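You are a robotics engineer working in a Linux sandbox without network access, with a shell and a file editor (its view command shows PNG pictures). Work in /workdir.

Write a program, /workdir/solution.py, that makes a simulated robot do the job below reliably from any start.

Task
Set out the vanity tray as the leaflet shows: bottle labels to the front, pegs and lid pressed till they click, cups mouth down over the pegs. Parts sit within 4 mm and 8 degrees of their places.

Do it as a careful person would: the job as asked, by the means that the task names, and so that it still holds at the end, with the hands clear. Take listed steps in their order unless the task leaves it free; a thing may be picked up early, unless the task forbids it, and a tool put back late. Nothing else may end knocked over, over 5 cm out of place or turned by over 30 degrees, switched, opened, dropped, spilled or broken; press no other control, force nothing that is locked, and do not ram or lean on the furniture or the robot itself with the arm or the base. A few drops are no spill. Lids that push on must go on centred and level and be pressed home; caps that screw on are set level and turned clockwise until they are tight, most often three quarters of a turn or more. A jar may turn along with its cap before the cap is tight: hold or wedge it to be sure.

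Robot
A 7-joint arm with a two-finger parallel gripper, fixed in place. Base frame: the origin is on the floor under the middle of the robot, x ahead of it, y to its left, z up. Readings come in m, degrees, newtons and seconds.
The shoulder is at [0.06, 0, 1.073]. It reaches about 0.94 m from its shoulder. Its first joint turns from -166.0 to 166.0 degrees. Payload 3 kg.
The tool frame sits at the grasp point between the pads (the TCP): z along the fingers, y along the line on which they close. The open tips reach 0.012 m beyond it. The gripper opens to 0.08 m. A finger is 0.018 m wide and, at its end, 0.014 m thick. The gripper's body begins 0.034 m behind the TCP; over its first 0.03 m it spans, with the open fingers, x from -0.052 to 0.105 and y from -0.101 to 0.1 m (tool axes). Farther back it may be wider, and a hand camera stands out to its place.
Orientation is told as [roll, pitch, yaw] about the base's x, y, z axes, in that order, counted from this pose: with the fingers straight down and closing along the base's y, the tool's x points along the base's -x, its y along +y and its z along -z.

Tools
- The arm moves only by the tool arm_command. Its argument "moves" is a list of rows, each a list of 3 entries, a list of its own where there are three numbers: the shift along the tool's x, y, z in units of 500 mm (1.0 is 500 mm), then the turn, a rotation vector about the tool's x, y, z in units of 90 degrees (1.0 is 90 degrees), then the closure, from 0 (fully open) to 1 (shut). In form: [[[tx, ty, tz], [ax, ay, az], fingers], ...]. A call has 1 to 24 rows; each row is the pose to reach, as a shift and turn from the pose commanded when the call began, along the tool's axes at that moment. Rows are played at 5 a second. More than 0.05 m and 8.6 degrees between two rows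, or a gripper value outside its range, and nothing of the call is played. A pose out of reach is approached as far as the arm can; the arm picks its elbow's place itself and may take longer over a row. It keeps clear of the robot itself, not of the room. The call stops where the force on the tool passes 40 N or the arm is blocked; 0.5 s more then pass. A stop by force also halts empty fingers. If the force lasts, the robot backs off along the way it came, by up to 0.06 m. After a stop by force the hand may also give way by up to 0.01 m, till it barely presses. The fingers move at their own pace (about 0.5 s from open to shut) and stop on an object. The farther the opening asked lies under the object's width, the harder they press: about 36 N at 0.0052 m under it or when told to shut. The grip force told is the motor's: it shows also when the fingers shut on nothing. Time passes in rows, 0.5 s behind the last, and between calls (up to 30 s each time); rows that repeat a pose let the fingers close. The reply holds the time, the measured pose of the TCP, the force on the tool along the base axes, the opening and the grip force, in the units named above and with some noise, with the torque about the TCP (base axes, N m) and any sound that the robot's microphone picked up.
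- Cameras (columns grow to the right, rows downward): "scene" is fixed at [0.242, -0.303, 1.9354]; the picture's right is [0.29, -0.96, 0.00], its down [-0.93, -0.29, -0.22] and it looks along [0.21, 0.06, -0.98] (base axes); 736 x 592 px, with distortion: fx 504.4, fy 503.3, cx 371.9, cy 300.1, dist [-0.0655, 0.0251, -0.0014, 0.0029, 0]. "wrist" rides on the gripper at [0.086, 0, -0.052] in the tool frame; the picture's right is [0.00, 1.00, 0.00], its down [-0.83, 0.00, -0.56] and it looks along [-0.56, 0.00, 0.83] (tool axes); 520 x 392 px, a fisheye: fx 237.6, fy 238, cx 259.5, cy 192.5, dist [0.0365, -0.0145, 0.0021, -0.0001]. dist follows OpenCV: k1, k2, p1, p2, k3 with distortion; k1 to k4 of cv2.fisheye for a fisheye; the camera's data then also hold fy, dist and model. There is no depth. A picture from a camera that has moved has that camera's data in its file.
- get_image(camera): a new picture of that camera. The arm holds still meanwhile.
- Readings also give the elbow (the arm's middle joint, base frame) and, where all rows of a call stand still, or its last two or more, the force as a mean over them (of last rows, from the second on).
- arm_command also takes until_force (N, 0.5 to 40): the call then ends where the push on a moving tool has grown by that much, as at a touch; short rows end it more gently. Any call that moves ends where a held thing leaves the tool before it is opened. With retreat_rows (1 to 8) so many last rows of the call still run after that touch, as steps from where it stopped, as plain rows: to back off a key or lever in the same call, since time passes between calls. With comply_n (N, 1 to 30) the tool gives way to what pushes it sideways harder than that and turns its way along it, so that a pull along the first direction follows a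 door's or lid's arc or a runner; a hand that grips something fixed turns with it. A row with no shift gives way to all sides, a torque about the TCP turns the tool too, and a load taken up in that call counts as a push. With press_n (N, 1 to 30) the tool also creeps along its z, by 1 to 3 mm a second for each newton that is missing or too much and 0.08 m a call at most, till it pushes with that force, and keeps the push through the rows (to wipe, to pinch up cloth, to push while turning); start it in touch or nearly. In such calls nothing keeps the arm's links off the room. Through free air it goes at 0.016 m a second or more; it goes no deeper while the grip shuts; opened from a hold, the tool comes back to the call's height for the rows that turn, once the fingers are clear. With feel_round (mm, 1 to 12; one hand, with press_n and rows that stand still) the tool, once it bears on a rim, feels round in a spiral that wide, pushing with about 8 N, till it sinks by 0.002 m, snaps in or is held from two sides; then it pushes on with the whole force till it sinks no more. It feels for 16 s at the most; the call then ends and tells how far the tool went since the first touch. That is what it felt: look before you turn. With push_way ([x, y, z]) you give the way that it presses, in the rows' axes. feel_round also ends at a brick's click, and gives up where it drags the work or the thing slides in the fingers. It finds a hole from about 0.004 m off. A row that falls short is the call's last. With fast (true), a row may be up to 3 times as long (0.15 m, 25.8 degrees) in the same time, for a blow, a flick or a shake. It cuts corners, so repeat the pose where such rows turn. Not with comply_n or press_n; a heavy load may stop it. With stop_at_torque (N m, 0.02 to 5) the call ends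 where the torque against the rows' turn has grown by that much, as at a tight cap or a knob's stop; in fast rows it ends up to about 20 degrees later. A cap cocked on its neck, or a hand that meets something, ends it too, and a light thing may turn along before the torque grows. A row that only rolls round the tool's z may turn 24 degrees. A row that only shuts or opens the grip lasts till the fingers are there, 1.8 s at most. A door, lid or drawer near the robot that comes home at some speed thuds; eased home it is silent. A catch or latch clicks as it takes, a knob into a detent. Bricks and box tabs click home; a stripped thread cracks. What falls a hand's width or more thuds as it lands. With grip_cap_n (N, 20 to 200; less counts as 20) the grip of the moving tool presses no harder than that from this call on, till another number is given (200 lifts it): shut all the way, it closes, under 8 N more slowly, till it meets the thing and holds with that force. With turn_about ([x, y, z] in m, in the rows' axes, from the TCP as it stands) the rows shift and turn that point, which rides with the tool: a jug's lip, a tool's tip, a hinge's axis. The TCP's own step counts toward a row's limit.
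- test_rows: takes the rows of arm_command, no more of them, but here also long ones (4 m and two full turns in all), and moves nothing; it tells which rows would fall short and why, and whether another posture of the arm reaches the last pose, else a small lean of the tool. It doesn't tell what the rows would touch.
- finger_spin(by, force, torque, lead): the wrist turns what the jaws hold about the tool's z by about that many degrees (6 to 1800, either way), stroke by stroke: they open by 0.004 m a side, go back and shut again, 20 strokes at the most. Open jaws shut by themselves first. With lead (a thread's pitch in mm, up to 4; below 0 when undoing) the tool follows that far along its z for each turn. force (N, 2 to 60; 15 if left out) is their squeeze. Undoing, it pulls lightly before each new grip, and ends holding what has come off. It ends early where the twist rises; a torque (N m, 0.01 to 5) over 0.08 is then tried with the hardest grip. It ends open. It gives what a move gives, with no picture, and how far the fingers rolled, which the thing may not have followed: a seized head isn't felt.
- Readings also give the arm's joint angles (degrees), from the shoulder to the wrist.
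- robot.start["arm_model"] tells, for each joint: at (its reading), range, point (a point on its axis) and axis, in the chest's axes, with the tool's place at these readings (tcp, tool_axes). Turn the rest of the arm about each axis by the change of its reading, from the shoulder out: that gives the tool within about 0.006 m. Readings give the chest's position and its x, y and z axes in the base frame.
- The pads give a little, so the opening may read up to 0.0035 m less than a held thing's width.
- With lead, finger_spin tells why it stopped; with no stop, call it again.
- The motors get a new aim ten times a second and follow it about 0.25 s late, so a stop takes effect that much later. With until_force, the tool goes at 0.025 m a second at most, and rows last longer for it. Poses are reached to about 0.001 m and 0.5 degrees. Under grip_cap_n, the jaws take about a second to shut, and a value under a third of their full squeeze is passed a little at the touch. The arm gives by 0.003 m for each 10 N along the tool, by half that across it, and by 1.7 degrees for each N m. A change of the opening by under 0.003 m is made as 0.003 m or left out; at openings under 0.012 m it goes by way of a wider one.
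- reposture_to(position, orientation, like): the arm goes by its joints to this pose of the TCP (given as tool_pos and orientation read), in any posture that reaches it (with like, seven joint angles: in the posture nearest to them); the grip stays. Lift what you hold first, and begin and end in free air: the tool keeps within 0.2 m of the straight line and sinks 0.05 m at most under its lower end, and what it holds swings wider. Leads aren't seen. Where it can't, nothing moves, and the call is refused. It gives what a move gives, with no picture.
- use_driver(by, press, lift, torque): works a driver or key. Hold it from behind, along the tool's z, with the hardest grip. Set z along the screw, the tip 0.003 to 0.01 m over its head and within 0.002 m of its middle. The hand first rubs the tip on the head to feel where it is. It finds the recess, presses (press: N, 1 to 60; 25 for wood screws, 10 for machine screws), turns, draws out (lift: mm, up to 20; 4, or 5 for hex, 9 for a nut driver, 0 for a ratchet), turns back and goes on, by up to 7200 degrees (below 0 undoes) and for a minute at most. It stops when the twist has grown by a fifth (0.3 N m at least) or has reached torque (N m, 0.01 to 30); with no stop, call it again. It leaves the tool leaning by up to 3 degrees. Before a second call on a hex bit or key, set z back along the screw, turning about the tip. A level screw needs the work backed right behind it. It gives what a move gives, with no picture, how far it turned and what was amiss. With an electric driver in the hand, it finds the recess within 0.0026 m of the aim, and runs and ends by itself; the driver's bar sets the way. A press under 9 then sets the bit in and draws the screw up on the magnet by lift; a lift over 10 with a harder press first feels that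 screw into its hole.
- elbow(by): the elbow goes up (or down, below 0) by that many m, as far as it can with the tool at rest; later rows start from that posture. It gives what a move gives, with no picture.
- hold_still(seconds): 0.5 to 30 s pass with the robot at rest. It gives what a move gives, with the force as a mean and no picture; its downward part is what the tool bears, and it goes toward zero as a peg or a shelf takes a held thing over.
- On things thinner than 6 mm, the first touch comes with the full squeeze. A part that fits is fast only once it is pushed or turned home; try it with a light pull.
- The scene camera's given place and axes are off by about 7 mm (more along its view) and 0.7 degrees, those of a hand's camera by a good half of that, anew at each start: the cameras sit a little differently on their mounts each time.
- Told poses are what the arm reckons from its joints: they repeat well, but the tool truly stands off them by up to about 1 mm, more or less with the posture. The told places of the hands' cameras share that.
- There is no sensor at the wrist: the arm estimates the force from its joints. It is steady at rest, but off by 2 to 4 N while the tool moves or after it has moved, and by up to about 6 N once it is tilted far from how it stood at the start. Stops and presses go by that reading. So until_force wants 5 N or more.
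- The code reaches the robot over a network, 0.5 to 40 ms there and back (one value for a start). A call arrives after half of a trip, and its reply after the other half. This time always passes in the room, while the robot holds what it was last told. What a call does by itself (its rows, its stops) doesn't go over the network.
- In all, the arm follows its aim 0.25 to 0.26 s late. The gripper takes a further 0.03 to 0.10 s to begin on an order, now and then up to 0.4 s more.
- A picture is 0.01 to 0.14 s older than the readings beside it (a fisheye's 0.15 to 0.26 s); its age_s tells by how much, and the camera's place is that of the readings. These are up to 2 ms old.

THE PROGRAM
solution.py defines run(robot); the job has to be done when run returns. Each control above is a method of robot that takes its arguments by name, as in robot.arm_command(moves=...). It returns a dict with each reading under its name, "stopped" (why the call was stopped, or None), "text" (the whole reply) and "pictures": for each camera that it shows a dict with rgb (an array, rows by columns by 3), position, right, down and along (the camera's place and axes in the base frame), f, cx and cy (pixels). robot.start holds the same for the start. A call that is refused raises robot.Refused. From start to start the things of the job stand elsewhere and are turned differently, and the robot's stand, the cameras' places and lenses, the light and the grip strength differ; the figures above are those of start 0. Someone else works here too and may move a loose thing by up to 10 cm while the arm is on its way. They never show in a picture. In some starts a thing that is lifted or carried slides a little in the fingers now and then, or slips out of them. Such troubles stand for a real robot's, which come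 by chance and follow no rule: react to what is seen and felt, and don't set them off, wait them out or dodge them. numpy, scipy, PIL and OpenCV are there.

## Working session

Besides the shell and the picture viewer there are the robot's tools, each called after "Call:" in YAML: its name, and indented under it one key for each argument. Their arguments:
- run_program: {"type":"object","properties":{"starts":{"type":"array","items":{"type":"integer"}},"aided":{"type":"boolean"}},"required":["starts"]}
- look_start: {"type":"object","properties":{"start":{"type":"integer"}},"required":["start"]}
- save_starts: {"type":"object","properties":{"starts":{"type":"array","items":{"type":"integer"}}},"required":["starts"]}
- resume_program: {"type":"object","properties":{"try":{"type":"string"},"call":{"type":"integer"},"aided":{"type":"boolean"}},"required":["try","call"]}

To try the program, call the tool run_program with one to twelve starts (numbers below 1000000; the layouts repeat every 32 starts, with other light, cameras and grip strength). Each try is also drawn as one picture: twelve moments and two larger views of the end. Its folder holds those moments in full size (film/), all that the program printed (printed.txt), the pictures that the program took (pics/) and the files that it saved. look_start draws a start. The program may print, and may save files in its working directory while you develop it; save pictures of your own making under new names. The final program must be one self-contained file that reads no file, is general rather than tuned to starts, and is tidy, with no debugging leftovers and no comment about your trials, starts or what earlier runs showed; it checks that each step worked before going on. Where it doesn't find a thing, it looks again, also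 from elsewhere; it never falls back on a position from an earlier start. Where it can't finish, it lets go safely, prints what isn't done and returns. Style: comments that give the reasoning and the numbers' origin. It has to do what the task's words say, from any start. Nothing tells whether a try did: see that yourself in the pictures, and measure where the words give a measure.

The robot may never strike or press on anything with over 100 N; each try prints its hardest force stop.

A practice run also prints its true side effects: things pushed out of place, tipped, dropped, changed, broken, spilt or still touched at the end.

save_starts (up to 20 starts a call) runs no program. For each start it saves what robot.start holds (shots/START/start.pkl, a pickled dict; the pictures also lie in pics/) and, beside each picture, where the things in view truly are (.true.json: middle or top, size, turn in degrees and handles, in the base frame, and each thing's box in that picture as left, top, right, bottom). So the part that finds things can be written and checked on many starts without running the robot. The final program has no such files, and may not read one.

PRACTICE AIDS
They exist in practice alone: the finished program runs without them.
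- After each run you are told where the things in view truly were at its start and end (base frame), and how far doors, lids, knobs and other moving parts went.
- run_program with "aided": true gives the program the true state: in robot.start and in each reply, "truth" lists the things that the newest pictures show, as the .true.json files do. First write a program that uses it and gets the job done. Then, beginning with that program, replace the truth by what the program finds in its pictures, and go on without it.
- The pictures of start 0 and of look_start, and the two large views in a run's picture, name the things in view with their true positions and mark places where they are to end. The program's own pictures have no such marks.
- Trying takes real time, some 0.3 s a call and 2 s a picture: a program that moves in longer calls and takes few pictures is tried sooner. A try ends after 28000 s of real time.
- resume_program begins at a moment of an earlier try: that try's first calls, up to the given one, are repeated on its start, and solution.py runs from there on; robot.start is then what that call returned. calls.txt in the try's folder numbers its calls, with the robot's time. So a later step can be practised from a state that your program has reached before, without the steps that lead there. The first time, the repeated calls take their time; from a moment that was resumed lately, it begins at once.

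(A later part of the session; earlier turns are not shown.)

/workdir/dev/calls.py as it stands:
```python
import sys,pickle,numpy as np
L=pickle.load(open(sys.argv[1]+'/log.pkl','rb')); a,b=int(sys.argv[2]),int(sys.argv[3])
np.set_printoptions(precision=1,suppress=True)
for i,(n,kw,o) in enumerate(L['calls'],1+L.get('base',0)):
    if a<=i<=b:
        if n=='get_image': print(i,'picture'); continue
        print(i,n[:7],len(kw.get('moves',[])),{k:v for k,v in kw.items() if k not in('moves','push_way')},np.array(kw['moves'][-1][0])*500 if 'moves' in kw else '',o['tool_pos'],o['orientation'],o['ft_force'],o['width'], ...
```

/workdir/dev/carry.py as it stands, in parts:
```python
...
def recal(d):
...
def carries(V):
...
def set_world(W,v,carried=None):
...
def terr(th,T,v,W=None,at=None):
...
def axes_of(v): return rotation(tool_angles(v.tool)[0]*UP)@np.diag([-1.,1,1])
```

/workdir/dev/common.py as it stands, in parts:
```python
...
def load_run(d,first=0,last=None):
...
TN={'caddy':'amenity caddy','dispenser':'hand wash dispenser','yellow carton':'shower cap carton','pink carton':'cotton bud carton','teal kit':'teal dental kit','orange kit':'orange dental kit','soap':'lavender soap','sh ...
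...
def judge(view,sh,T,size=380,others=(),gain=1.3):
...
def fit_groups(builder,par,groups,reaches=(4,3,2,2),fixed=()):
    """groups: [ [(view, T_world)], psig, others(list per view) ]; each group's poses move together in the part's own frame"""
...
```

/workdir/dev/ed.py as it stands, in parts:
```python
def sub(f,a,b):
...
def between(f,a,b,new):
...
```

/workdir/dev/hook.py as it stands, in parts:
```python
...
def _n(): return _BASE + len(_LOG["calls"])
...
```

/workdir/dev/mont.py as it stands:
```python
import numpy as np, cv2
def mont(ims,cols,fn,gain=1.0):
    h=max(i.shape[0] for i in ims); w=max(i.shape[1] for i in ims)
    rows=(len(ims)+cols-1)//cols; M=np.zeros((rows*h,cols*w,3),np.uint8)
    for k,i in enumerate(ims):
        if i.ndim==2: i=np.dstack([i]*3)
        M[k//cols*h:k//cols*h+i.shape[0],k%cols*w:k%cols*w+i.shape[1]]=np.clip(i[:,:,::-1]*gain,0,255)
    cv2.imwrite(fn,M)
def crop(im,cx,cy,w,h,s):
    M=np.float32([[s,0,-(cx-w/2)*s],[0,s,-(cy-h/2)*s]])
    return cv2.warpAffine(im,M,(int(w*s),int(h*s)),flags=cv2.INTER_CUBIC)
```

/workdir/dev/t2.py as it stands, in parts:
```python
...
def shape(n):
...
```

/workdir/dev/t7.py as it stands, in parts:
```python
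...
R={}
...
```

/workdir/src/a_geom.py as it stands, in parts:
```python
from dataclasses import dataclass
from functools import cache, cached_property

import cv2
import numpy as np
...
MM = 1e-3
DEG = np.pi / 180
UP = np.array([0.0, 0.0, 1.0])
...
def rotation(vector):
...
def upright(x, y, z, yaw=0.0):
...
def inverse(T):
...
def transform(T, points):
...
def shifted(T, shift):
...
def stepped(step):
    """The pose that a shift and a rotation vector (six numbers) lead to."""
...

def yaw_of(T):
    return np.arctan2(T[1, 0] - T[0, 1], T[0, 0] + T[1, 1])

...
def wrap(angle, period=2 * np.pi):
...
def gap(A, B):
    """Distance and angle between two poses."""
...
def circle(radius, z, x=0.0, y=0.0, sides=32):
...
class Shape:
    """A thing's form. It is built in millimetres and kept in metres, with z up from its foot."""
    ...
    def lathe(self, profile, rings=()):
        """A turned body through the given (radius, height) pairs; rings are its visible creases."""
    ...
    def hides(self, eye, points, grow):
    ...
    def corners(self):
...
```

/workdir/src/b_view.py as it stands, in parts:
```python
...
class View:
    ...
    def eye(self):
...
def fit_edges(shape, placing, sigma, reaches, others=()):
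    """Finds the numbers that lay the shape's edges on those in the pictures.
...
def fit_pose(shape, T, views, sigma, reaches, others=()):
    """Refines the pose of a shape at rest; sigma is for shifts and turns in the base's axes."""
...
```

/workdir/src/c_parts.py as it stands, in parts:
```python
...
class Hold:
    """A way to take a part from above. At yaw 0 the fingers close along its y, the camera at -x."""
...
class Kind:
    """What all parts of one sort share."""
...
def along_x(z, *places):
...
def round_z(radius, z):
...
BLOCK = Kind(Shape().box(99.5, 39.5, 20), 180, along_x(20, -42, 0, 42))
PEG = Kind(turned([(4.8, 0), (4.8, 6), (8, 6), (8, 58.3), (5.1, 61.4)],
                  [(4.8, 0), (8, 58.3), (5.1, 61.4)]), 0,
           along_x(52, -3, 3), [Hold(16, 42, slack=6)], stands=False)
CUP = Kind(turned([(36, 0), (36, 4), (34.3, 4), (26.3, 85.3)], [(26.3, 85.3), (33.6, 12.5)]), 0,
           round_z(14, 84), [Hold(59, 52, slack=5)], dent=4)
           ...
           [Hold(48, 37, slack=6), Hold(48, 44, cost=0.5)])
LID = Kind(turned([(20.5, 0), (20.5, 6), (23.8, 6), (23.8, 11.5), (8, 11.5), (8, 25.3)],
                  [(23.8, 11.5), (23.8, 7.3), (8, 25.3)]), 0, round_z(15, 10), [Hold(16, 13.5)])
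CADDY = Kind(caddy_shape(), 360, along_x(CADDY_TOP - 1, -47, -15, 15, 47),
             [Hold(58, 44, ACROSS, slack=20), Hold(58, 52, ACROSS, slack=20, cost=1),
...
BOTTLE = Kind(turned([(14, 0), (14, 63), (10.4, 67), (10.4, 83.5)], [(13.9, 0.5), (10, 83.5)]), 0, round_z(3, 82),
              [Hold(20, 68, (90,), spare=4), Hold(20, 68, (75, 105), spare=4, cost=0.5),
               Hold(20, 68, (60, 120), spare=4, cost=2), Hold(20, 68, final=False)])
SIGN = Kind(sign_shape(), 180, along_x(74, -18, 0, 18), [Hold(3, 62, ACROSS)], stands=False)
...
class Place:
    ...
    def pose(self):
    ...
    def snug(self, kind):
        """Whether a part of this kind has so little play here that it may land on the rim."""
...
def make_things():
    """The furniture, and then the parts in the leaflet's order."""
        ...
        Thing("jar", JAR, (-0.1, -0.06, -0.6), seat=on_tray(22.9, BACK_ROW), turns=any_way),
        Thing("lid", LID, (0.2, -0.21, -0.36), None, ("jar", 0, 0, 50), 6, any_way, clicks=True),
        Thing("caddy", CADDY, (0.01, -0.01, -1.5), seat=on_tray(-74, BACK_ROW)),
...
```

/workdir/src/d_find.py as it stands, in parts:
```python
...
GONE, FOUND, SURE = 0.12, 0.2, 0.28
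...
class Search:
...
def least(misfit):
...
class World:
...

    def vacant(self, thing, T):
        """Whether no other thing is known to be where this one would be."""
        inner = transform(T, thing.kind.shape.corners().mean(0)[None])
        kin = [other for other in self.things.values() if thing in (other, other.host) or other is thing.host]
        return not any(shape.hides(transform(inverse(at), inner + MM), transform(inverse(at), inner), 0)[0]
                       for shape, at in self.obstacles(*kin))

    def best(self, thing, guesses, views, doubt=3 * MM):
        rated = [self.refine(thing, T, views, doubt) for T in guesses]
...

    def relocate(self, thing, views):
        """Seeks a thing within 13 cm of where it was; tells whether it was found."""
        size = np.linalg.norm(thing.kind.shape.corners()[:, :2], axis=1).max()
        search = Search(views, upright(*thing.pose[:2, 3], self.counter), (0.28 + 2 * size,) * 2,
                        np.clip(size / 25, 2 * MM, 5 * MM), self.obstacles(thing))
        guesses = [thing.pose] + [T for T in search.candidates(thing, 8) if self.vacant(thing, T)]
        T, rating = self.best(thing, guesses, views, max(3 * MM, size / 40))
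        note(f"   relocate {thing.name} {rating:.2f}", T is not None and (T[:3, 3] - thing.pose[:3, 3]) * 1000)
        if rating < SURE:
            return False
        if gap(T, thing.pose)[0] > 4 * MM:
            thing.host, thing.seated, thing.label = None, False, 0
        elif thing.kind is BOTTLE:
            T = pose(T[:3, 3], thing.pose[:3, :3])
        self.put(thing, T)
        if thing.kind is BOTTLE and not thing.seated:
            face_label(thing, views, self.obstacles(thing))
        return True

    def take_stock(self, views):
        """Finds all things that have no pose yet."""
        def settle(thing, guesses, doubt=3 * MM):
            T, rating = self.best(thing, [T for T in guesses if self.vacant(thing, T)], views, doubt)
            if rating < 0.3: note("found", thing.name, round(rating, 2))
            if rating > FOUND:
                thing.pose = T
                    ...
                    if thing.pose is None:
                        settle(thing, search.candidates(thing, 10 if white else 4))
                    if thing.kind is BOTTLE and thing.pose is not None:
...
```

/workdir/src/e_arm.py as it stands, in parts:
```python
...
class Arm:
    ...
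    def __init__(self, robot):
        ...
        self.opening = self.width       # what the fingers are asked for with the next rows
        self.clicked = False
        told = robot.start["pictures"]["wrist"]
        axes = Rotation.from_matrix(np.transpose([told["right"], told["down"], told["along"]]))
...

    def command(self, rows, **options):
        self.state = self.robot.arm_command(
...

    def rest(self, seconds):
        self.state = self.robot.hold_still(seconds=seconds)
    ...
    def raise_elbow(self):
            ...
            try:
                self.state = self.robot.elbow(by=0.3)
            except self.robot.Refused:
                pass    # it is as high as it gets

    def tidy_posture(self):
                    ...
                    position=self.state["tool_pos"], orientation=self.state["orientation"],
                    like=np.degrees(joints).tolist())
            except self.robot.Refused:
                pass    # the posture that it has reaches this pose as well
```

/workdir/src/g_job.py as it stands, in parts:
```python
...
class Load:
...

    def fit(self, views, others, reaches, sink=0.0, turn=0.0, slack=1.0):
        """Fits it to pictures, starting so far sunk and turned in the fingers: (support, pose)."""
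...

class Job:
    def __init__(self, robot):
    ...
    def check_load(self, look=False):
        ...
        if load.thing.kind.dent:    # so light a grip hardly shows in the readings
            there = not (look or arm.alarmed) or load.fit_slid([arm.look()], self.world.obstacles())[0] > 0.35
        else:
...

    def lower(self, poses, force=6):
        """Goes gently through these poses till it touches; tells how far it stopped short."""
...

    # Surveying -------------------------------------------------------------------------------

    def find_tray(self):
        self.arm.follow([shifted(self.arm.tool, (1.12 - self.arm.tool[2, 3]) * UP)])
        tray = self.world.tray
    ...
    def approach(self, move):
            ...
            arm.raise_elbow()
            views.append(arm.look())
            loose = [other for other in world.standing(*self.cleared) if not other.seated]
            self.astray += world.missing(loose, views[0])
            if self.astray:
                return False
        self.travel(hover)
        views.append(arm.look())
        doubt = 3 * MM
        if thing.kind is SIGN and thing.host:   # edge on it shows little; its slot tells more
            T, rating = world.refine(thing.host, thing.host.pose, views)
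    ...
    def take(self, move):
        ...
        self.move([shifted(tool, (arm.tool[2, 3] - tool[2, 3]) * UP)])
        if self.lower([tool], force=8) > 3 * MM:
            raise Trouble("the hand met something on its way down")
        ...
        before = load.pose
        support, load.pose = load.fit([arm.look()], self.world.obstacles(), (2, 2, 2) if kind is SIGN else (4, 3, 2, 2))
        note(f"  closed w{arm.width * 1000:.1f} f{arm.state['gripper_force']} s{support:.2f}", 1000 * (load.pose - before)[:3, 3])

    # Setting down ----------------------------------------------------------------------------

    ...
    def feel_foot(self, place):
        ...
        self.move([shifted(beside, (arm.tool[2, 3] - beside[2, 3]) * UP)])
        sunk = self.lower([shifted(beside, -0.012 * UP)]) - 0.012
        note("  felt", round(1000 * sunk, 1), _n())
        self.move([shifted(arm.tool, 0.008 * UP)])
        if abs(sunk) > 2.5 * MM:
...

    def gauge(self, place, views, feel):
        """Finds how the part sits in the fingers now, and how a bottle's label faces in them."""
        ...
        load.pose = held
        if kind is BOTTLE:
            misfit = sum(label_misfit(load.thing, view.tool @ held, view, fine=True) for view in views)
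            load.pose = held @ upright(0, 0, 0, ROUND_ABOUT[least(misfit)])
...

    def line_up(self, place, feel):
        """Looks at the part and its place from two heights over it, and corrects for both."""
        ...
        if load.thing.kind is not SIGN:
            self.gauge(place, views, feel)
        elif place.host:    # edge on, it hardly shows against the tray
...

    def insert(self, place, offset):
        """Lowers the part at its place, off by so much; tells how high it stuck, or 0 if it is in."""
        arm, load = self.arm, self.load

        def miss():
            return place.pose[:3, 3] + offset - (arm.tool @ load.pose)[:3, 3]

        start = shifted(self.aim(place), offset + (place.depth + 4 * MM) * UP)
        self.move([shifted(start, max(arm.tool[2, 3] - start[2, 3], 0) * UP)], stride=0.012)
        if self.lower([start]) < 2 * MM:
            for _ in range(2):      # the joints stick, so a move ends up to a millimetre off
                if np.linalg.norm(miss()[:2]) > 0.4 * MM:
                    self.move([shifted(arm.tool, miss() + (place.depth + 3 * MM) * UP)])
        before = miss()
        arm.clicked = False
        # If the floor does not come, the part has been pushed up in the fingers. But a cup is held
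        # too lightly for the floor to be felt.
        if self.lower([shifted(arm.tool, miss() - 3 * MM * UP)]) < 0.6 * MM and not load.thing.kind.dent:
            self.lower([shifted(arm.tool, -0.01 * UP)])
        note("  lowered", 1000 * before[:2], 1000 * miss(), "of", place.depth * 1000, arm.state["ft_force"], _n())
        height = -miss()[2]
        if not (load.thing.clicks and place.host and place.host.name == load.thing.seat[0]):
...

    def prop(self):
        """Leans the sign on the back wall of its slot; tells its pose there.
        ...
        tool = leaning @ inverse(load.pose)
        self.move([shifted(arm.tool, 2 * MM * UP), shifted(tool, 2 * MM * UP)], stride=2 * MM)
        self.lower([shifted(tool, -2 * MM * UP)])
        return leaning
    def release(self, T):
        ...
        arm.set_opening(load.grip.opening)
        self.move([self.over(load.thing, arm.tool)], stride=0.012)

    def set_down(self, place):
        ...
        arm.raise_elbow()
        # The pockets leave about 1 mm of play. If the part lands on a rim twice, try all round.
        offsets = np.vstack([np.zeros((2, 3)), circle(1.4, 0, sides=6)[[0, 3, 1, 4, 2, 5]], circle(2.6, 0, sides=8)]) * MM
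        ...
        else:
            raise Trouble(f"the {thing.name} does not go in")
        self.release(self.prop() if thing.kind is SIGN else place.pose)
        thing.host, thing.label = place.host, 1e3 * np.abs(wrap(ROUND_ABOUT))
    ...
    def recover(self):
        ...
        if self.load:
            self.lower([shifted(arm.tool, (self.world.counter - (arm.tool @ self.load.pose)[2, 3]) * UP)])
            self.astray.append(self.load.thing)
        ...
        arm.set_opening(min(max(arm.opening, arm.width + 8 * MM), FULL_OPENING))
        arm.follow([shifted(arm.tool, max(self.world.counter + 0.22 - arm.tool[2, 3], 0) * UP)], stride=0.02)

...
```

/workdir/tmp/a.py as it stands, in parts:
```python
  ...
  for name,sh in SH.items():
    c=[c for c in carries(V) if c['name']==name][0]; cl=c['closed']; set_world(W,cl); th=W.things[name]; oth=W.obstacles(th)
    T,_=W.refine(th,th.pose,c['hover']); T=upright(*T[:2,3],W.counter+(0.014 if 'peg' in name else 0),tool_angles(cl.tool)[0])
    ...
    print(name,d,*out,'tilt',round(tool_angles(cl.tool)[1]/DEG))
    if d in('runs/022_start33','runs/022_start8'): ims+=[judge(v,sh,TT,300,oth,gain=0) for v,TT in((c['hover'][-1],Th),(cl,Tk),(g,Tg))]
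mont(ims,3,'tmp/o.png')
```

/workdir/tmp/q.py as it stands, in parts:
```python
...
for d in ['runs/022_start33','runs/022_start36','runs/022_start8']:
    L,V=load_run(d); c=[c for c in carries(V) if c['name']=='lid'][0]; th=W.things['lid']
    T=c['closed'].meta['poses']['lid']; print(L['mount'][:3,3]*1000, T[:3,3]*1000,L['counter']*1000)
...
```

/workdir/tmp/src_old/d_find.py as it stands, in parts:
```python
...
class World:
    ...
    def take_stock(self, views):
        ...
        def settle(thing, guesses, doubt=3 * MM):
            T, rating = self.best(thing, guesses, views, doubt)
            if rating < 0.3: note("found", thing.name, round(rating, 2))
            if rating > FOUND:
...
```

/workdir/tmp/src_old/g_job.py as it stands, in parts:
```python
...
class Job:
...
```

```bash
cd /workdir && python3 - <<'E'
s=open('tmp/a.py').read()
i=s.index("SH={"); j=s.index("ims=[]")
s=s[:i]+"""def lid(a,b,c,r=23.6): return Shape().lathe([(20.5,0),(20.5,a),(23.8,a),(23.8,b),(7.9,b),(7.9,c-2),(5.9,c)],[(23.8,a),(r,b),(7.9,c-2),(5.9,c)])
SH={'A':lid(8.3,12.7,28),'B':lid(8,12.5,28,23.8),'C':lid(9,13,28,23.3)}
"""+s[j:]
s=s.replace("c['name']==name","c['name']=='lid'").replace("W.things[name]","W.things['lid']").replace("if d in(","if name=='A' and d in(")
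open('tmp/a.py','w').write(s)
E
python3 tmp/a.py | sort | cut -c1-190
```

```text
A runs/021_start1 1.5(0.76) 1.5(0.72) closed 0.9(0.63) gauge -5.0(0.57) tilt 0
A runs/021_start32 0.8(0.81) 1.2(0.68) closed 1.2(0.68) gauge 1.1(0.64) tilt 0
A runs/021_start4 0.9(0.79) 0.5(0.72) closed 0.1(0.53) gauge 0.1(0.66) tilt 0
A runs/021_start5 1.3(0.76) 0.1(0.76) closed 1.0(0.72) gauge 0.9(0.67) tilt 0
A runs/022_start33 -0.4(0.84) 1.4(0.67) closed -0.3(0.45) gauge -1.5(0.52) tilt 0
A runs/022_start36 0.4(0.76) 0.8(0.61) closed 0.5(0.53) gauge -0.7(0.54) tilt 0
A runs/022_start6 0.9(0.80) 0.5(0.75) closed 0.3(0.65) gauge -0.4(0.56) tilt -8
A runs/022_start8 0.5(0.73) 0.9(0.72) closed 1.7(0.46) gauge 0.1(0.57) tilt 8
B runs/021_start1 1.3(0.85) 1.7(0.66) closed 0.6(0.51) gauge -5.3(0.53) tilt 0
B runs/021_start32 0.9(0.83) 1.1(0.65) closed 0.8(0.69) gauge 0.6(0.66) tilt 0
B runs/021_start4 1.0(0.81) 0.3(0.72) closed -0.3(0.60) gauge -0.4(0.85) tilt 0
B runs/021_start5 1.4(0.79) 0.0(0.78) closed 0.7(0.70) gauge 0.5(0.69) tilt 0
B runs/022_start33 0.2(0.84) 1.5(0.62) closed -0.9(0.48) gauge -0.4(0.43) tilt 0
B runs/022_start36 0.2(0.78) 0.7(0.63) closed 0.1(0.61) gauge -0.1(0.50) tilt 0
B runs/022_start6 0.9(0.84) 0.2(0.74) closed 0.1(0.67) gauge -0.7(0.48) tilt -8
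B runs/022_start8 1.0(0.80) 0.4(0.75) closed -0.5(0.43) gauge -0.2(0.53) tilt 8
C runs/021_start1 0.1(0.75) 1.5(0.85) closed -4.7(0.55) gauge 0.1(0.53) tilt 0
C runs/021_start32 0.8(0.72) 1.2(0.72) closed 0.5(0.89) gauge 0.6(0.78) tilt 0
C runs/021_start4 0.8(0.64) 0.6(0.70) closed -0.6(0.64) gauge -0.7(0.66) tilt 0
C runs/021_start5 1.2(0.70) 0.5(0.68) closed 0.2(0.61) gauge 1.4(0.55) tilt 0
C runs/022_start33 -0.2(0.83) 1.4(0.79) closed -0.7(0.50) gauge -0.8(0.60) tilt 0
C runs/022_start36 0.8(0.66) 0.9(0.68) closed 0.9(0.51) gauge 0.8(0.54) tilt 0
C runs/022_start6 0.8(0.75) 0.6(0.73) closed 0.1(0.67) gauge 0.1(0.83) tilt -8
C runs/022_start8 0.4(0.74) 1.3(0.69) closed 1.9(0.55) gauge 0.8(0.53) tilt 8
```

View /workdir/tmp/o.png

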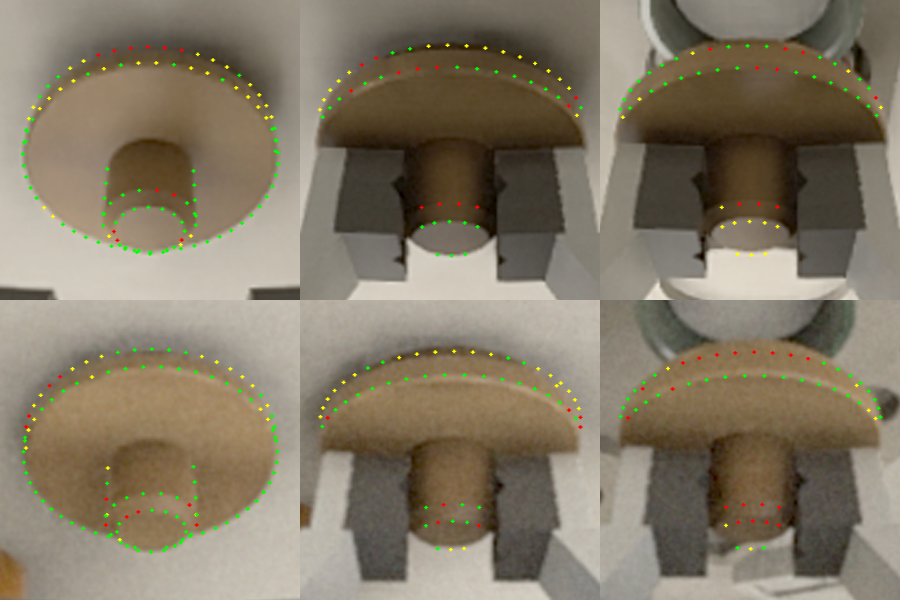

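```bash
cd /workdir && cat > tmp/a.py <<'E'
exec(open('/workdir/dev/common.py').read()); exec(open('/workdir/dev/carry.py').read())
note=lambda *a:None
np.set_printoptions(precision=1)
def lid(r,a,r2,b,c,rp): return Shape().lathe([(rp,0),(rp,a),(r,a),(r,b-.3),(7.9,b-.3),(7.9,c-2),(5.9,c)],[(rp,0.2),(r,a),(r2,b),(7.9,c-2),(5.9,c)])
par=dict(r=23.8,a=9,r2=23.4,b=12.9,c=28,rp=20.5); sh=lid(**par)
def multi(T,views,oth,ax):
    return max((fit_pose(sh,shifted(T,ax[:,0]*dx*MM),views,[1.5*MM,1.5*MM,.3*MM,0,0,0],(3,2,2,2),oth) for dx in np.arange(-2,2.1,1)),key=lambda f:f[1].support)
G=[];ims=[];D0=[]
for d in ['runs/022_start33','runs/022_start8','runs/021_start5','runs/021_start4','runs/022_start36','runs/021_start1','runs/022_start6','runs/021_start32']:
    L=V=W=None; L,V,W=recal(d)
    c=[c for c in carries(V) if c['name']=='lid'][0]; cl=c['closed']; set_world(W,cl); th=W.things['lid']; oth=W.obstacles(th)
    T,_=W.refine(th,th.pose,c['hover']); T=upright(*T[:2,3],W.counter,tool_angles(cl.tool)[0])
    ax=axes_of(cl); Tc=shifted(T,-ax[:,1]*((T[:3,3]-cl.tool[:3,3])@ax[:,1])); g=c['gauge'][1]
    D0.append((d,c['hover'][-1],T,cl,Tc,g,g.tool@inverse(cl.tool)@Tc,oth))
for it in range(2):
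    G=[]
    for d,h,T,cl,Tc,g,Tg,oth in D0:
        out=[]
        for v,T0 in((h,T),(cl,Tc),(g,Tg)):
            T1,f=multi(T0,[v],oth,axes_of(v)); out.append('%.1f(%.2f)'%((T1[:3,3]-T0[:3,3])@axes_of(v)[:,0]*1000,f.support)); G.append(([(v,T1,oth)],(1,1,.01,0,0,0)))
        if it: print(d,*out)
    if not it: par,D=fit_groups(lid,par,G,(3,2,2),fixed=('b',)); sh=lid(**par)
mont([judge(v,sh,T,300,o,gain=0) for (v,T,o), in [g[0] for g in G[:6]]],3,'tmp/o.png')
E
python3 tmp/a.py | cut -c1-120
```

```text
   r=23.4(0.1) a=9.1(0.1) r2=23.4(0.0) c=28.3(0.1) rp=20.5(0.1) support 0.61 [[-0.4, 0.0, -0.0], [-0.5, -0.1, -0.0], [-0
runs/022_start33 1.9(0.68) 0.0(0.58) 0.1(0.42)
runs/022_start8 1.1(0.72) 2.1(0.66) 1.9(0.50)
runs/021_start5 0.8(0.69) 1.4(0.75) 1.4(0.56)
runs/021_start4 1.0(0.69) 0.5(0.55) 0.7(0.57)
runs/022_start36 1.2(0.66) 0.9(0.44) 0.9(0.48)
runs/021_start1 1.9(0.75) 1.0(0.65) -3.6(0.46)
runs/022_start6 0.8(0.70) 0.8(0.63) 0.7(0.56)
runs/021_start32 1.5(0.78) 1.5(0.81) 1.5(0.65)
```

View /workdir/tmp/o.png

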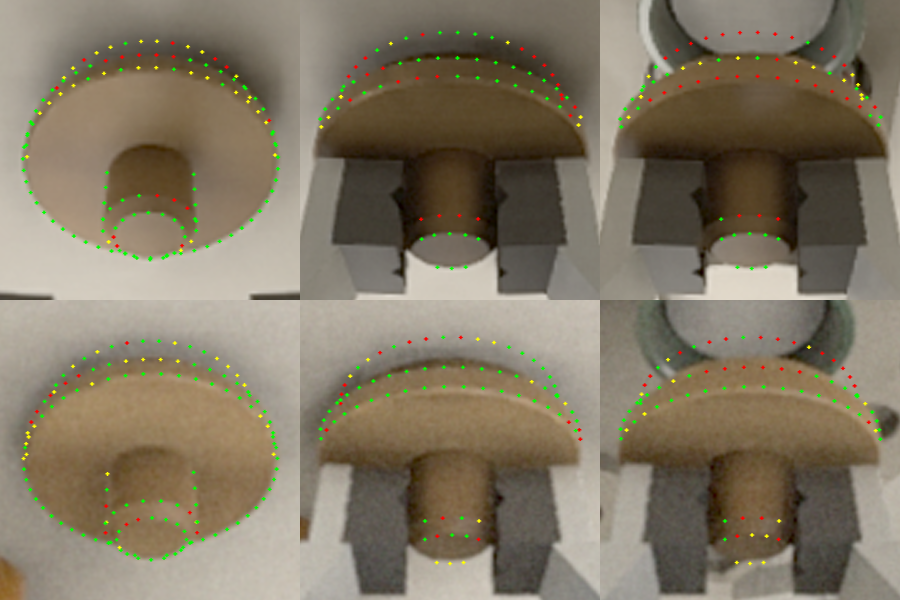

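```bash
cd /workdir && sed -i 's/rp=20.5); sh/rp=17); sh/; s/r=23.8,a=9,r2=23.4,b=12.9,c=28,/r=23.7,a=9,r2=23.4,b=12.9,c=28,/' tmp/a.py && python3 tmp/a.py | cut -c1-120
```

```text
   r=23.4(0.1) a=9.1(0.1) r2=23.4(0.0) c=28.3(0.1) rp=16.8(0.1) support 0.70 [[-0.4, 0.0, -0.0], [-0.5, -0.0, -0.0], [-0
runs/022_start33 1.9(0.74) 0.1(0.69) 0.3(0.51)
runs/022_start8 1.2(0.75) 2.0(0.66) 2.0(0.57)
runs/021_start5 0.9(0.76) 1.4(0.72) 1.4(0.70)
runs/021_start4 1.0(0.77) 0.4(0.69) 0.7(0.74)
runs/022_start36 1.1(0.70) 1.0(0.56) 0.9(0.62)
runs/021_start1 1.9(0.79) 1.0(0.76) -3.7(0.48)
runs/022_start6 0.8(0.76) 0.8(0.72) 0.8(0.64)
runs/021_start32 1.5(0.84) 1.5(0.85) 1.5(0.86)
```

```bash
cd /workdir && cat > tmp/a.py <<'E'
exec(open('/workdir/dev/common.py').read()); exec(open('/workdir/dev/carry.py').read())
note=lambda *a:None
L,V=load_run('runs/022_start33'); W=World(); W.counter=L['counter']
for v in V:
    if 395<v.meta['call']<420:
        set_world(W,v); th=W.things['left cup']
        print(v.meta['call'],v.tool[:3,3].round(3),round(W.refine(th,th.pose,[v])[1],2),[t['centre'] for t in v.meta['truth'] if t['name']=='rinse cup'])
E
python3 tmp/a.py; python3 dev/calls.py runs/022_start33 402 412 | cut -c1-200
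```

```text
402 [0.72  0.263 0.835] 0.72 [[0.743, 0.099, 0.782], [0.797, 0.195, 0.782]]
404 [0.795 0.196 0.979] 0.8 [[0.743, 0.099, 0.782], [0.797, 0.195, 0.782]]
406 [0.796 0.196 0.855] 0.11 [[0.743, 0.099, 0.782], [0.822, 0.149, 0.782]]
415 [0.797 0.197 0.979] 0.03 [[0.743, 0.099, 0.782], [0.823, 0.15, 0.782]]
417 [0.727 0.177 1.031] 0.04 [[0.743, 0.099, 0.782], [0.823, 0.15, 0.782]]
402 picture
403 arm_com 11 {} [ -88.9  -44.9 -145.2] [0.7953, 0.1965, 0.9794] [-0.1, -0.1, -0.1] [-2.9, -2.2, -0.7] 0.0714 0.0  
404 picture
405 arm_com 8 {} [ -0.1  -0.1 124.6] [0.7956, 0.1959, 0.855] [-0.1, 0.0, -0.2] [-2.1, -0.2, -1.3] 0.0714 0.0  
406 picture
407 arm_com 2 {} [-0.3 -0.2  0. ] [0.7957, 0.196, 0.8553] [-0.1, -0.1, 0.4] [-0.8, 0.8, -1.4] 0.0714 0.1  
408 arm_com 14 {'until_force': 8} [-0.1 -0.2 51.6] [0.7965, 0.1963, 0.8342] [-0.3, -0.1, -0.2] [-0.2, -0.9, 3.6] 0.0714 0.1 stopped in row 8: the force on the tool changed by as much a 
409 arm_com 9 {'until_force': 8} [ 0.7 -0.4 30.5] [0.7965, 0.1959, 0.8335] [-0.2, -0.1, -0.2] [-0.4, 1.2, 2.3] 0.0714 0.0 stopped in row 3: the force on the tool changed by as much a 
410 arm_com 9 {'until_force': 8} [ 0.7 -0.1 29.8] [0.7965, 0.196, 0.8344] [-0.3, -0.1, -0.2] [-1.3, -0.6, 0.3] 0.0714 0.1 stopped in row 2: the force on the tool changed by as much a 
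411 arm_com 9 {'until_force': 8} [ 0.7 -0.1 30.7] [0.7965, 0.196, 0.8342] [-0.2, -0.1, -0.2] [-0.6, 1.2, 0.8] 0.0714 0.0 stopped in row 2: the force on the tool changed by as much a 
412 arm_com 2 {} [0. 0. 0.] [0.7962, 0.1957, 0.8345] [0.1, -0.1, -0.2] [-2.1, 1.1, 3.5] 0.0794 0.1  
```

```bash
cd /workdir && cat > tmp/e.py <<'E'
exec(open('dev/ed.py').read())
# ---- shapes
between('c_parts.py','PEG = Kind(','CUP = Kind(','''PEG = Kind(turned([(4.8, 0), (4.8, 6), (7.8, 6), (7.8, 58.6), (5, 61.8)],
                  [(7.6, 6.2), (7.8, 58.6), (5, 61.8)]), 0,
           along_x(52, -3, 3) + along_x(36, -3, 3), [Hold(16, 42, slack=6)], stands=False)
''')
between('c_parts.py','LID = Kind(','CADDY = Kind(','''LID = Kind(turned([(16.8, 0), (17, 9), (23.5, 9), (23.5, 12.6), (7.9, 12.6), (7.9, 26.2), (5.9, 28.2)],
                  [(16.8, 0.2), (23.5, 9.1), (23.4, 12.9), (7.9, 26.2), (5.9, 28.2)]), 0,
           round_z(15, 11), [Hold(16, 14.8)])
''')
sub('c_parts.py','("jar", 0, 0, 50), 6,','("jar", 0, 0, 47.5), 7.5,')
sub('a_geom.py','''def yaw_of(T):''','''def between(A, B, share):
    """The pose so far along the straight way from A to B."""
    turn = Rotation.from_matrix(A[:3, :3].T @ B[:3, :3]).as_rotvec()
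    return pose(A[:3, 3] + share * (B[:3, 3] - A[:3, 3]), A[:3, :3] @ rotation(share * turn))


def yaw_of(T):''')
# ---- arm
sub('e_arm.py','''        self.clicked = False
        told =''','''        self.aimed = self.tool          # the commanded pose, from which the next rows count
        self.clicked = False
        told =''')
between('e_arm.py','    def command(self','    def rest(self','''    def raised(self, height):
        return shifted(self.aimed, height * UP)

    def command(self, poses, **options):
        """Plays one row for each pose; tells whether it got to the last one unstopped."""
        closure = float(np.clip(1 - self.opening / FULL_OPENING, 0, 1))
        steps = [inverse(self.aimed) @ T for T in poses]
        self.state = self.robot.arm_command(moves=[
            [(T[:3, 3] / 0.5).tolist(), (Rotation.from_matrix(T[:3, :3]).as_rotvec() / (90 * DEG)).tolist(), closure]
            for T in steps], **options)
        self.clicked |= any(sound in str(self.state.get("heard")) for sound in ("snap", "click"))
        stop, tool = self.state["stopped"] or "", self.tool
        # No reading tells the commanded pose, and the joints stick, so that the measured one strays
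        # from it by some tenths of a millimetre. It is reckoned from both: the longer the move,
        # the less the rows are to be trusted.
        reckoned, trust = poses[-1], 0.75 - np.linalg.norm(steps[-1][:3, 3]) / 0.2
        if "on the row's line" in stop:
            line = [between(A, B, share) for A, B in zip([self.aimed] + poses, poses) for share in np.linspace(0, 1, 9)]
            reckoned = min(line, key=lambda T: np.linalg.norm(T[:3, 3] - tool[:3, 3]))
        elif stop or gap(tool, reckoned)[0] > 2 * MM:
            trust = 0
        self.aimed = between(tool, reckoned, max(trust, 0))
        distance, angle = gap(tool, poses[-1])
        return not stop and distance < 8 * MM and angle < 3 * DEG

    def follow(self, poses, stride=0.045, **options):
        """Goes straight from pose to pose; tells whether it got to the last one unstopped."""
        path = []
        for A, B in zip([self.aimed] + poses, poses):
            distance, angle = gap(A, B)
            count = int(max(distance / stride, angle / (8.1 * DEG))) + 1
            path += [between(A, B, share) for share in np.arange(1, count + 1) / count]
        path.append(path[-1])   # a still row, so that the next picture, which is old, shows no motion
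        return all(self.command(path[first:first + 24], **options) for first in range(0, len(path), 24))

    def set_opening(self, opening, **options):
        self.opening = opening
        self.command([self.aimed] * 2, **options)

    def press(self, force, spiral):
        """Feels round on a rim for the hole, and then presses straight down."""
        self.command([self.aimed] * 24, press_n=force, feel_round=spiral, push_way=(-self.aimed[2, :3]).tolist())
        self.aimed = self.tool

''')
sub('e_arm.py','''                self.state = self.robot.elbow(by=0.3)
''','''                self.state = self.robot.elbow(by=0.3)
                self.aimed = self.tool
''')
sub('e_arm.py','''                    like=np.degrees(joints).tolist())
''','''                    like=np.degrees(joints).tolist())
                self.aimed = self.tool
''')
# ---- job
between('g_job.py','    def fit(self, views, others, reaches','class Job:','''    def fit(self, views, others, reaches, start=(0, 0, 0), slack=1.0):
        """Fits it to pictures: (support, pose). It starts so far (mm) along the pads and down
        between them, and turned by so many degrees."""
        kind = self.thing.kind
        along, sink, turn = start
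        start = np.array([*(along * MM * np.eye(3)[0] - sink * MM * views[0].tool[2, :3]), 0, turn * DEG, 0, 0])
        # The pads give a little. What is held by one end droops, and what came out of a holder may
        # have leant in it. Rounded edges make it look narrower, which must not pass for distance.
        sigma = [0.8 * MM * slack, 0.4 * MM, 0.6 * MM * slack, (1 if self.grip.hold.x else 0.3) * DEG,
                 (0.4 if kind.stands else 0.8) * DEG * slack, 0.3 * DEG,
                 (2 if kind.dent else 0.5) * MM / np.ptp(transform(self.pose, kind.shape.corners())[:, 1])]
        fit = fit_edges(kind.shape, lambda step: [(view, view.camera, view.tool @ self.as_seen(start + step))
                                                  for view in views], sigma, reaches, others)
        return fit.support, stepped(start + fit.step) @ self.pose

    def fit_slid(self, views, others, alongs=(0,), sinks=(0,), turns=(0,), slack=3):
        """The best fit among these ways in which it can have slid between the pads."""
        return max((self.fit(views, others, (4, 3, 2, 2), start, slack) for start in product(alongs, sinks, turns)),
                   key=lambda fit: fit[0])


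SINKS = range(0, 24, 4)     # mm; a part that has slid farther is no longer between the pads


''')
sub('a_geom.py','from functools import cache, cached_property\n','from functools import cache, cached_property\nfrom itertools import product\n')
sub('g_job.py','load.fit_slid([arm.look()], self.world.obstacles())[0]','load.fit_slid([arm.look()], self.world.obstacles(), sinks=SINKS)[0]')
between('g_job.py','    def lower(self','    # Surveying','''    def lower(self, goal, marks=(), force=6):
        """Goes straight down to the goal till it touches; tells how far it stopped short.

        A stop takes effect a quarter of a second late, so it crawls near the marks: the heights
        over the goal at which a touch is to be expected."""
        arm, marks = self.arm, list(marks)
        for _ in range(5):
            before, heights = arm.tool, [max(arm.aimed[2, 3] - goal[2, 3], MM)]
            while heights[-1] > 0:
                near = any(-3 * MM < heights[-1] - mark < 6 * MM for mark in marks)
                heights.append(max(heights[-1] - (1.2 if near else 4) * MM, 0))
            arrived = arm.follow([shifted(goal, height * UP) for height in heights[1:]], until_force=force)
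            self.check_load()
            # The force reading jumps by some newtons as the arm sets off, so a stop is a touch
            # only if a second try gets no farther.
            if arrived or before[2, 3] - arm.tool[2, 3] < 0.8 * MM:
                break
            marks.append(arm.tool[2, 3] - goal[2, 3])
        return arm.tool[2, 3] - goal[2, 3]

''')
sub('g_job.py','''self.arm.follow([shifted(self.arm.tool, (1.12 - self.arm.tool[2, 3]) * UP)])''','''self.arm.follow([self.arm.raised(1.12 - self.arm.tool[2, 3])])''')
sub('g_job.py','''loose = [other for other in world.standing(*self.cleared) if not other.seated]''','''loose = [other for other in world.standing(*self.cleared) if not other.host]''')
sub('g_job.py','''        views.append(arm.look())
        doubt = 3 * MM
''','''        views.append(arm.look())
        # It may have been moved since the first picture.
        latest = world.refine(thing, thing.pose, views[-1:])[1]
        note(f"  latest {latest:.2f}")
        if latest < FOUND and not thing.host and thing not in self.cleared:
            self.astray.append(thing)
            return False
        doubt = 3 * MM
''')
sub('g_job.py','''if self.lower([tool], force=8) > 3 * MM:''','''if self.lower(tool, force=8) > 3 * MM:''')
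between('g_job.py','''        support, load.pose = load.fit([arm.look()]''','''    # Setting down''','''        views, others = [arm.look()], self.world.obstacles()
        support, held = load.fit(views, others, (2, 2, 2) if kind is SIGN else (4, 3, 2, 2))
        rival, other = load.fit_slid(views, others, alongs=(-2.5, 2.5), slack=1)
        load.pose = other if rival > support + 0.2 and kind is not SIGN else held
        note(f"  closed w{arm.width * 1000:.1f} f{arm.state['gripper_force']} s{support:.2f} r{rival:.2f}", 1000 * (load.pose - before)[:3, 3])

''')
sub('g_job.py','''        sunk = self.lower([shifted(beside, -0.012 * UP)]) - 0.012
''','''        sunk = self.lower(shifted(beside, -0.012 * UP), marks=np.arange(0, 0.04, 0.006)) - 0.012
''')
sub('g_job.py','''        self.move([shifted(arm.tool, 0.008 * UP)])''','''        self.move([arm.raised(0.008)])''')
between('g_job.py','    def gauge(self','        if kind is BOTTLE:\n            misfit = sum(label_misfit(load','''    def gauge(self, place, views, landed, feel):
        """Finds how the part sits in the fingers now, and how a bottle's label faces in them."""
        load, others = self.load, self.world.obstacles()
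        kind, before = load.thing.kind, load.pose
        support, held = load.fit(views, others, (3, 2, 2))
        rival, slid = load.fit_slid(views, others, sinks=SINKS)
        note(f"  gauge {support:.2f}", 1000 * (held - before)[:3, 3], f"slid {rival:.2f}", 1000 * (slid - before)[:3, 3], _n())
        if rival < 0.35:
            self.check_load(look=True)
        # Rims behind the part can pass for its own edges, so it takes a touch to prove a slide.
        sinks = np.linalg.norm(slid[:3, 3] - held[:3, 3]) > 3 * MM and rival > support + 0.15
        if place.snug(kind) and (feel or sinks):
            self.feel_foot(place)
            support, held = load.fit(views, others, (3, 2, 2))
        # A landing on a rim pushes one side of its foot up, which can turn it between the pads.
        if landed or support < 0.45:
            rival, turned = load.fit_slid(views, others, sinks=(0,) if support > 0.45 else SINKS,
                                          turns=(0, -3, 3, -7, 7, -12, 12), slack=2)
            note(f"  refit {support:.2f} turned {rival:.2f}", 1000 * (turned - load.pose)[:3, 3], round(gap(turned, load.pose)[1] / DEG))
            held = turned if rival > support + (0.1 if landed else 0.25) else held
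        load.pose = held
''')
sub('g_job.py','def line_up(self, place, feel):','def line_up(self, place, landed, feel):')
sub('g_job.py','self.gauge(place, views, feel)','self.gauge(place, views, landed, feel)')
between('g_job.py','    def insert(self','    def prop(self','''    def insert(self, place, offset):
        """Lowers the part at its place, off by so much; tells how high it stuck, or 0 if it is in."""
        arm, load = self.arm, self.load
        home = shifted(self.aim(place), offset)
        start = shifted(home, (place.depth + 6 * MM) * UP)
        self.move([shifted(start, max(arm.tool[2, 3] - start[2, 3], 0) * UP)], stride=0.012)
        arm.clicked = False
        height = self.lower(shifted(home, -3 * MM * UP), marks=(place.depth + 3 * MM, 3 * MM)) - 3 * MM
        # If the floor does not come, the part has been pushed up in the fingers. But a cup is held
        # too lightly for the floor to be felt.
        if height < -2.4 * MM and not load.thing.kind.dent:
            height = self.lower(shifted(home, -0.013 * UP), marks=(0.004, 0.01)) - 0.013
        note("  lowered", 1000 * offset[:2], 1000 * (arm.tool - home)[:3, 3], "of", place.depth * 1000, arm.state["ft_force"], _n())
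        if not (load.thing.clicks and place.host and place.host.name == load.thing.seat[0]):
            return height if height > (3 * MM if place.snug(load.thing.kind) else 0.022) else 0
        if not arm.clicked:
            arm.press(force=25, spiral=4)
            note("  pressed", arm.clicked, 1000 * (arm.tool - home)[:3, 3], arm.state["ft_force"], arm.state["stopped"])
        return 0 if arm.clicked else max(height, place.depth)

''')
sub('g_job.py','''        self.move([shifted(arm.tool, 2 * MM * UP), shifted(tool, 2 * MM * UP)], stride=2 * MM)
        self.lower([shifted(tool, -2 * MM * UP)])''','''        self.move([arm.raised(2 * MM), shifted(tool, 2 * MM * UP)], stride=2 * MM)
        self.lower(shifted(tool, -2 * MM * UP), marks=(2 * MM,))''')
sub('g_job.py','''self.move([self.over(load.thing, arm.tool)], stride=0.012)''','''self.move([self.over(load.thing, arm.aimed)], stride=0.012)''')
between('g_job.py','        # The pockets leave about 1 mm','        else:\n            raise Trouble(f"the {thing.name} does not go in")','''        # The pockets leave about 1 mm of play. If the part lands on a rim twice, try all round,
        # first along the pads, where the pictures tell least.
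        ring = circle(1, 0, sides=8)[[0, 4, 2, 6, 1, 5, 3, 7]] @ rotation(tool_angles(arm.tool)[0] * UP).T
        offsets = np.vstack([np.zeros((2, 3)), -1.4 * ring, -2.6 * ring]) * MM
        height = 0
        for count, offset in enumerate(offsets if place.snug(thing.kind) else offsets[:1]):
            # If it was not the rim that stopped it, it has slid in the fingers.
            slid = count > 0 and abs(height - place.depth) > 3 * MM
            if slid or count in (0, 1, 4, 10):
                self.line_up(place, landed=count > 0, feel=slid)
            height = self.insert(place, offset)
            if not height:
                break
            over_rim = self.aim(place)[2, 3] + place.depth + 6 * MM
            self.move([arm.raised(max(over_rim - arm.tool[2, 3], 6 * MM))], stride=0.012)
''')
sub('g_job.py','''            self.lower([shifted(arm.tool, (self.world.counter - (arm.tool @ self.load.pose)[2, 3]) * UP)])''','''            self.lower(arm.raised(self.world.counter - (arm.tool @ self.load.pose)[2, 3]))''')
sub('g_job.py','''arm.follow([shifted(arm.tool, max(self.world.counter + 0.22 - arm.tool[2, 3], 0) * UP)], stride=0.02)''','''arm.follow([arm.raised(max(self.world.counter + 0.22 - arm.tool[2, 3], 0))], stride=0.02)''')
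E
python3 tmp/e.py; cat dev/ed.py; grep -n "def between\|between(" src/*.py | head
```

```text
def sub(f,a,b):
    f='/workdir/src/'+f; s=open(f).read(); assert s.count(a)==1,(f,s.count(a),a); open(f,'w').write(s.replace(a,b))
def between(f,a,b,new):
    f='/workdir/src/'+f; s=open(f).read(); i=s.index(a); j=s.index(b,i) if b else len(s); open(f,'w').write(s[:i]+new+s[j:])
src/a_geom.py:58:def between(A, B, share):
src/e_arm.py:192:            line = [between(A, B, share) for A, B in zip([self.aimed] + poses, poses) for share in np.linspace(0, 1, 9)]
src/e_arm.py:196:        self.aimed = between(tool, reckoned, max(trust, 0))
src/e_arm.py:206:            path += [between(A, B, share) for share in np.arange(1, count + 1) / count]
```

```bash
cd /workdir && cat > tmp/e.py <<'E'
exec(open('dev/ed.py').read())
between('d_find.py','    def vacant(self','    def best(self','''    def vacant(self, thing, T):
        """Whether no other thing is known to be where this one would be."""
        inner = transform(T, thing.kind.shape.corners().mean(0)[None])
        kin = [other for other in self.things.values() if thing in (other, other.host)]
        return not any(shape.hides(transform(inverse(at), inner + MM), transform(inverse(at), inner), 0)[0]
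                       for shape, at in self.obstacles(*kin))

''')
between('d_find.py','    def relocate(self','    def take_stock','''    def relocate(self, thing, views):
        """Seeks a thing within 13 cm of where it was; tells whether it was found."""
        size = np.linalg.norm(thing.kind.shape.corners()[:, :2], axis=1).max()
        doubt = max(3 * MM, size / 40)
        T, rating = self.refine(thing, thing.pose, views, doubt)
        note(f"   relocate {thing.name} there {rating:.2f}")
        if rating < (FOUND if thing.host else 2 * SURE):
            search = Search(views, upright(*thing.pose[:2, 3], self.counter), (0.28 + 2 * size,) * 2,
                            np.clip(size / 25, 2 * MM, 5 * MM), self.obstacles(thing))
            guesses = [T for T in search.candidates(thing, 8) if self.vacant(thing, T)] if thing.kind.stands else []
            T, rating = self.best(thing, [thing.pose] + guesses, views, doubt)
            note(f"   relocate {thing.name} {rating:.2f}", (T[:3, 3] - thing.pose[:3, 3]) * 1000)
            if rating < SURE:
                return False
        # Of the turns that look alike, the nearest: what stands in the thing has not changed sides.
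        turn = yaw_of(T) - yaw_of(thing.pose)
        T = T @ upright(0, 0, 0, (wrap(turn, thing.kind.period * DEG) if thing.kind.period else 0) - turn)
        if gap(T, thing.pose)[0] > 4 * MM:
            thing.host, thing.seated, thing.label = None, False, 0
        self.put(thing, T)
        if thing.kind is BOTTLE and not thing.seated:
            face_label(thing, views, self.obstacles(thing))
        return True

''')
sub('d_find.py','''            T, rating = self.best(thing, [T for T in guesses if self.vacant(thing, T)], views, doubt)
            if rating < 0.3''','''            T, rating = self.best(thing, guesses, views, doubt)
            if rating < 0.3''')
sub('d_find.py','''                        settle(thing, search.candidates(thing, 10 if white else 4))''','''                        guesses = search.candidates(thing, 10 if white else 4) if thing.kind.stands else []
                        settle(thing, [T for T in guesses if self.vacant(thing, T)])''')
E
python3 tmp/e.py
cat > dev/t21.py <<'E'
# offline in-hand error stats (foot against the seat, tool x) with the current Load.fit
exec(open('/workdir/dev/common.py').read()); exec(open('/workdir/dev/carry.py').read())
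np.set_printoptions(precision=1,suppress=True,linewidth=220)
note=lambda *a:None
import collections; R=collections.defaultdict(list)
VAR=eval(os.environ.get('VAR','[{}]'))
ORIG={k:k.shape for k in {t.kind for t in make_things().values()}}
for d in sys.argv[1:]:
  L=V=W=None; L,V,W=recal(d)
  for vi,var in enumerate(VAR):
    for k,s in ORIG.items(): k.shape=var.get(k,s)
    seen=set()
    for c in carries(V):
        th=W.things[c['name']]; kind=th.kind; cl=c['closed']; g=c['gauge']
        if kind is SIGN or th.name in seen or (vi and kind not in var) or th.name not in TN or kind in (PEG,LID): continue
        set_world(W,cl); host=W.things[th.seat[0]]
        if np.linalg.norm(transform(g[1].tool@g[1].meta['held'],np.zeros(3))[:2]-W.seats(th)[0].pose[:2,3])>0.008: continue
        seen.add(th.name)
        T,_=W.refine(th,th.pose,c['hover']); grip=min(grips_of(kind),key=lambda gr:np.abs(gr.tool@cl.meta['held']-np.eye(4)).sum())
        miss=inverse(cl.tool)@T@grip.tool
        load=Load(th,grip,stepped([miss[0,3],0,miss[2,3],0,miss[0,2],0])@inverse(grip.tool),cl.meta['width'],None,None); W.carried=th
        poses=[load.pose]
        s0,load.pose=load.fit([cl],W.obstacles(),(4,3,2,2)); poses.append(load.pose)
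        set_world(W,g[0],th.name)
        s,load.pose=load.fit(g,W.obstacles(),(3,2,2)); poses.append(load.pose)
        own=[list(v.own) for v in g]
        for v in g: v.own.append((kind.shape,v.tool@load.pose))
        W.tray.seated=False; host.seated=host is not W.tray; host.host=host.seat and W.things[host.seat[0]]
        W.realign(host,g); H=host.pose
        for v,o in zip(g,own): v.own=o
        ax=axes_of(g[1]); at=np.array(th.seat[1:])*MM
        eh=terr(host,H,g[1],W,at)
        es=[(terr(th,g[1].tool@p,g[1],W,np.zeros(3))-eh)@ax for p in poses]
        R[(list(ORIG).index(kind),vi)].append((th.name,[e[0] for e in es],es[2][1],es[2][2],(eh@ax)[0],s))
for k,rows in sorted(R.items()):
    if np.isnan([r[2] for r in rows]).all(): continue
    sel=(lambda a:np.array([np.nanmean(a),np.nanstd(a)]))
    print(rows[0][0].ljust(13),k[1],len(rows),'x hover/closed/gauge',*[sel([r[1][i] for r in rows]) for i in range(3)],'y',sel([r[2] for r in rows]),'host',sel([r[4] for r in rows]), 's%.2f/%.2f'%(min(r[5] for r in rows),np.mean([r[5] for r in rows])))
E
VAR='[{},{CARTON:Shape().box(39.8,16,100,foot=1.5),KIT:Shape().box(26,17,190,foot=1.5),COMB:Shape().box(26,13,150,foot=1.5),BOTTLE:turned([(14,0),(14,63),(10.4,67),(10.4,83.5)],[(13.9,1.8),(10,83.5)]),JAR:turned([(24, 0), (24, 55)], [(24, 1.5), (23.9, 55)])}]' python3 dev/t21.py runs/021_* runs/022_*
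```

```text
caddy         0 8 x hover/closed/gauge [-0.1  0.4] [-0.5  0.4] [-0.5  0.4] y [-0.5  0.6] host [-0.4  0.3] s0.65/0.70
yellow carton 0 16 x hover/closed/gauge [-0.6  0.6] [-1.   0.6] [-0.6  0.6] y [-0.1  0.4] host [-0.5  0.4] s0.81/0.92
yellow carton 1 16 x hover/closed/gauge [-0.5  0.6] [-0.8  0.7] [-0.1  0.7] y [-0.1  0.4] host [-0.5  0.4] s0.78/0.91
dispenser     0 8 x hover/closed/gauge [-0.3  0.8] [-0.5  0.7] [-0.1  0.9] y [-0.2  1.1] host [-0.2  0.5] s0.51/0.65
left cup      0 13 x hover/closed/gauge [0.9 1. ] [-0.   1.1] [0.1 1.3] y [-0.2  0.3] host [-0.6  0.3] s0.45/0.82
dish          0 8 x hover/closed/gauge [0.6 0.4] [0.6 0.6] [0.4 0.6] y [-0.1  0.5] host [-1.1  0.4] s0.28/0.67
comb          0 8 x hover/closed/gauge [-1.7  1.3] [-1.8  1.3] [-1.3  1.8] y [0.  0.5] host [0.5 1.4] s0.61/0.86
comb          1 8 x hover/closed/gauge [-1.7  1.4] [-1.8  1.3] [-0.9  2.1] y [0.  0.5] host [0.5 1.4] s0.59/0.86
soap          0 8 x hover/closed/gauge [0.8 1.4] [0.6 1.3] [0.8 0.9] y [0.1 0.7] host [-0.6  1.1] s0.38/0.62
orange kit    0 16 x hover/closed/gauge [-1.3  1.2] [-1.1  1.2] [-0.8  0.8] y [0.1 0.7] host [-0.3  0.4] s0.89/0.92
orange kit    1 16 x hover/closed/gauge [-1.3  1.1] [-1.1  1.2] [-0.3  0.8] y [0.1 0.7] host [-0.3  0.4] s0.89/0.93
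shampoo       0 32 x hover/closed/gauge [-0.3  0.6] [-0.7  0.5] [-0.6  0.5] y [0.1 0.5] host [-0.7  0.4] s0.70/0.87
shampoo       1 32 x hover/closed/gauge [-0.1  0.6] [-0.1  0.6] [0.2 0.5] y [0.1 0.5] host [-0.7  0.4] s0.60/0.86
```

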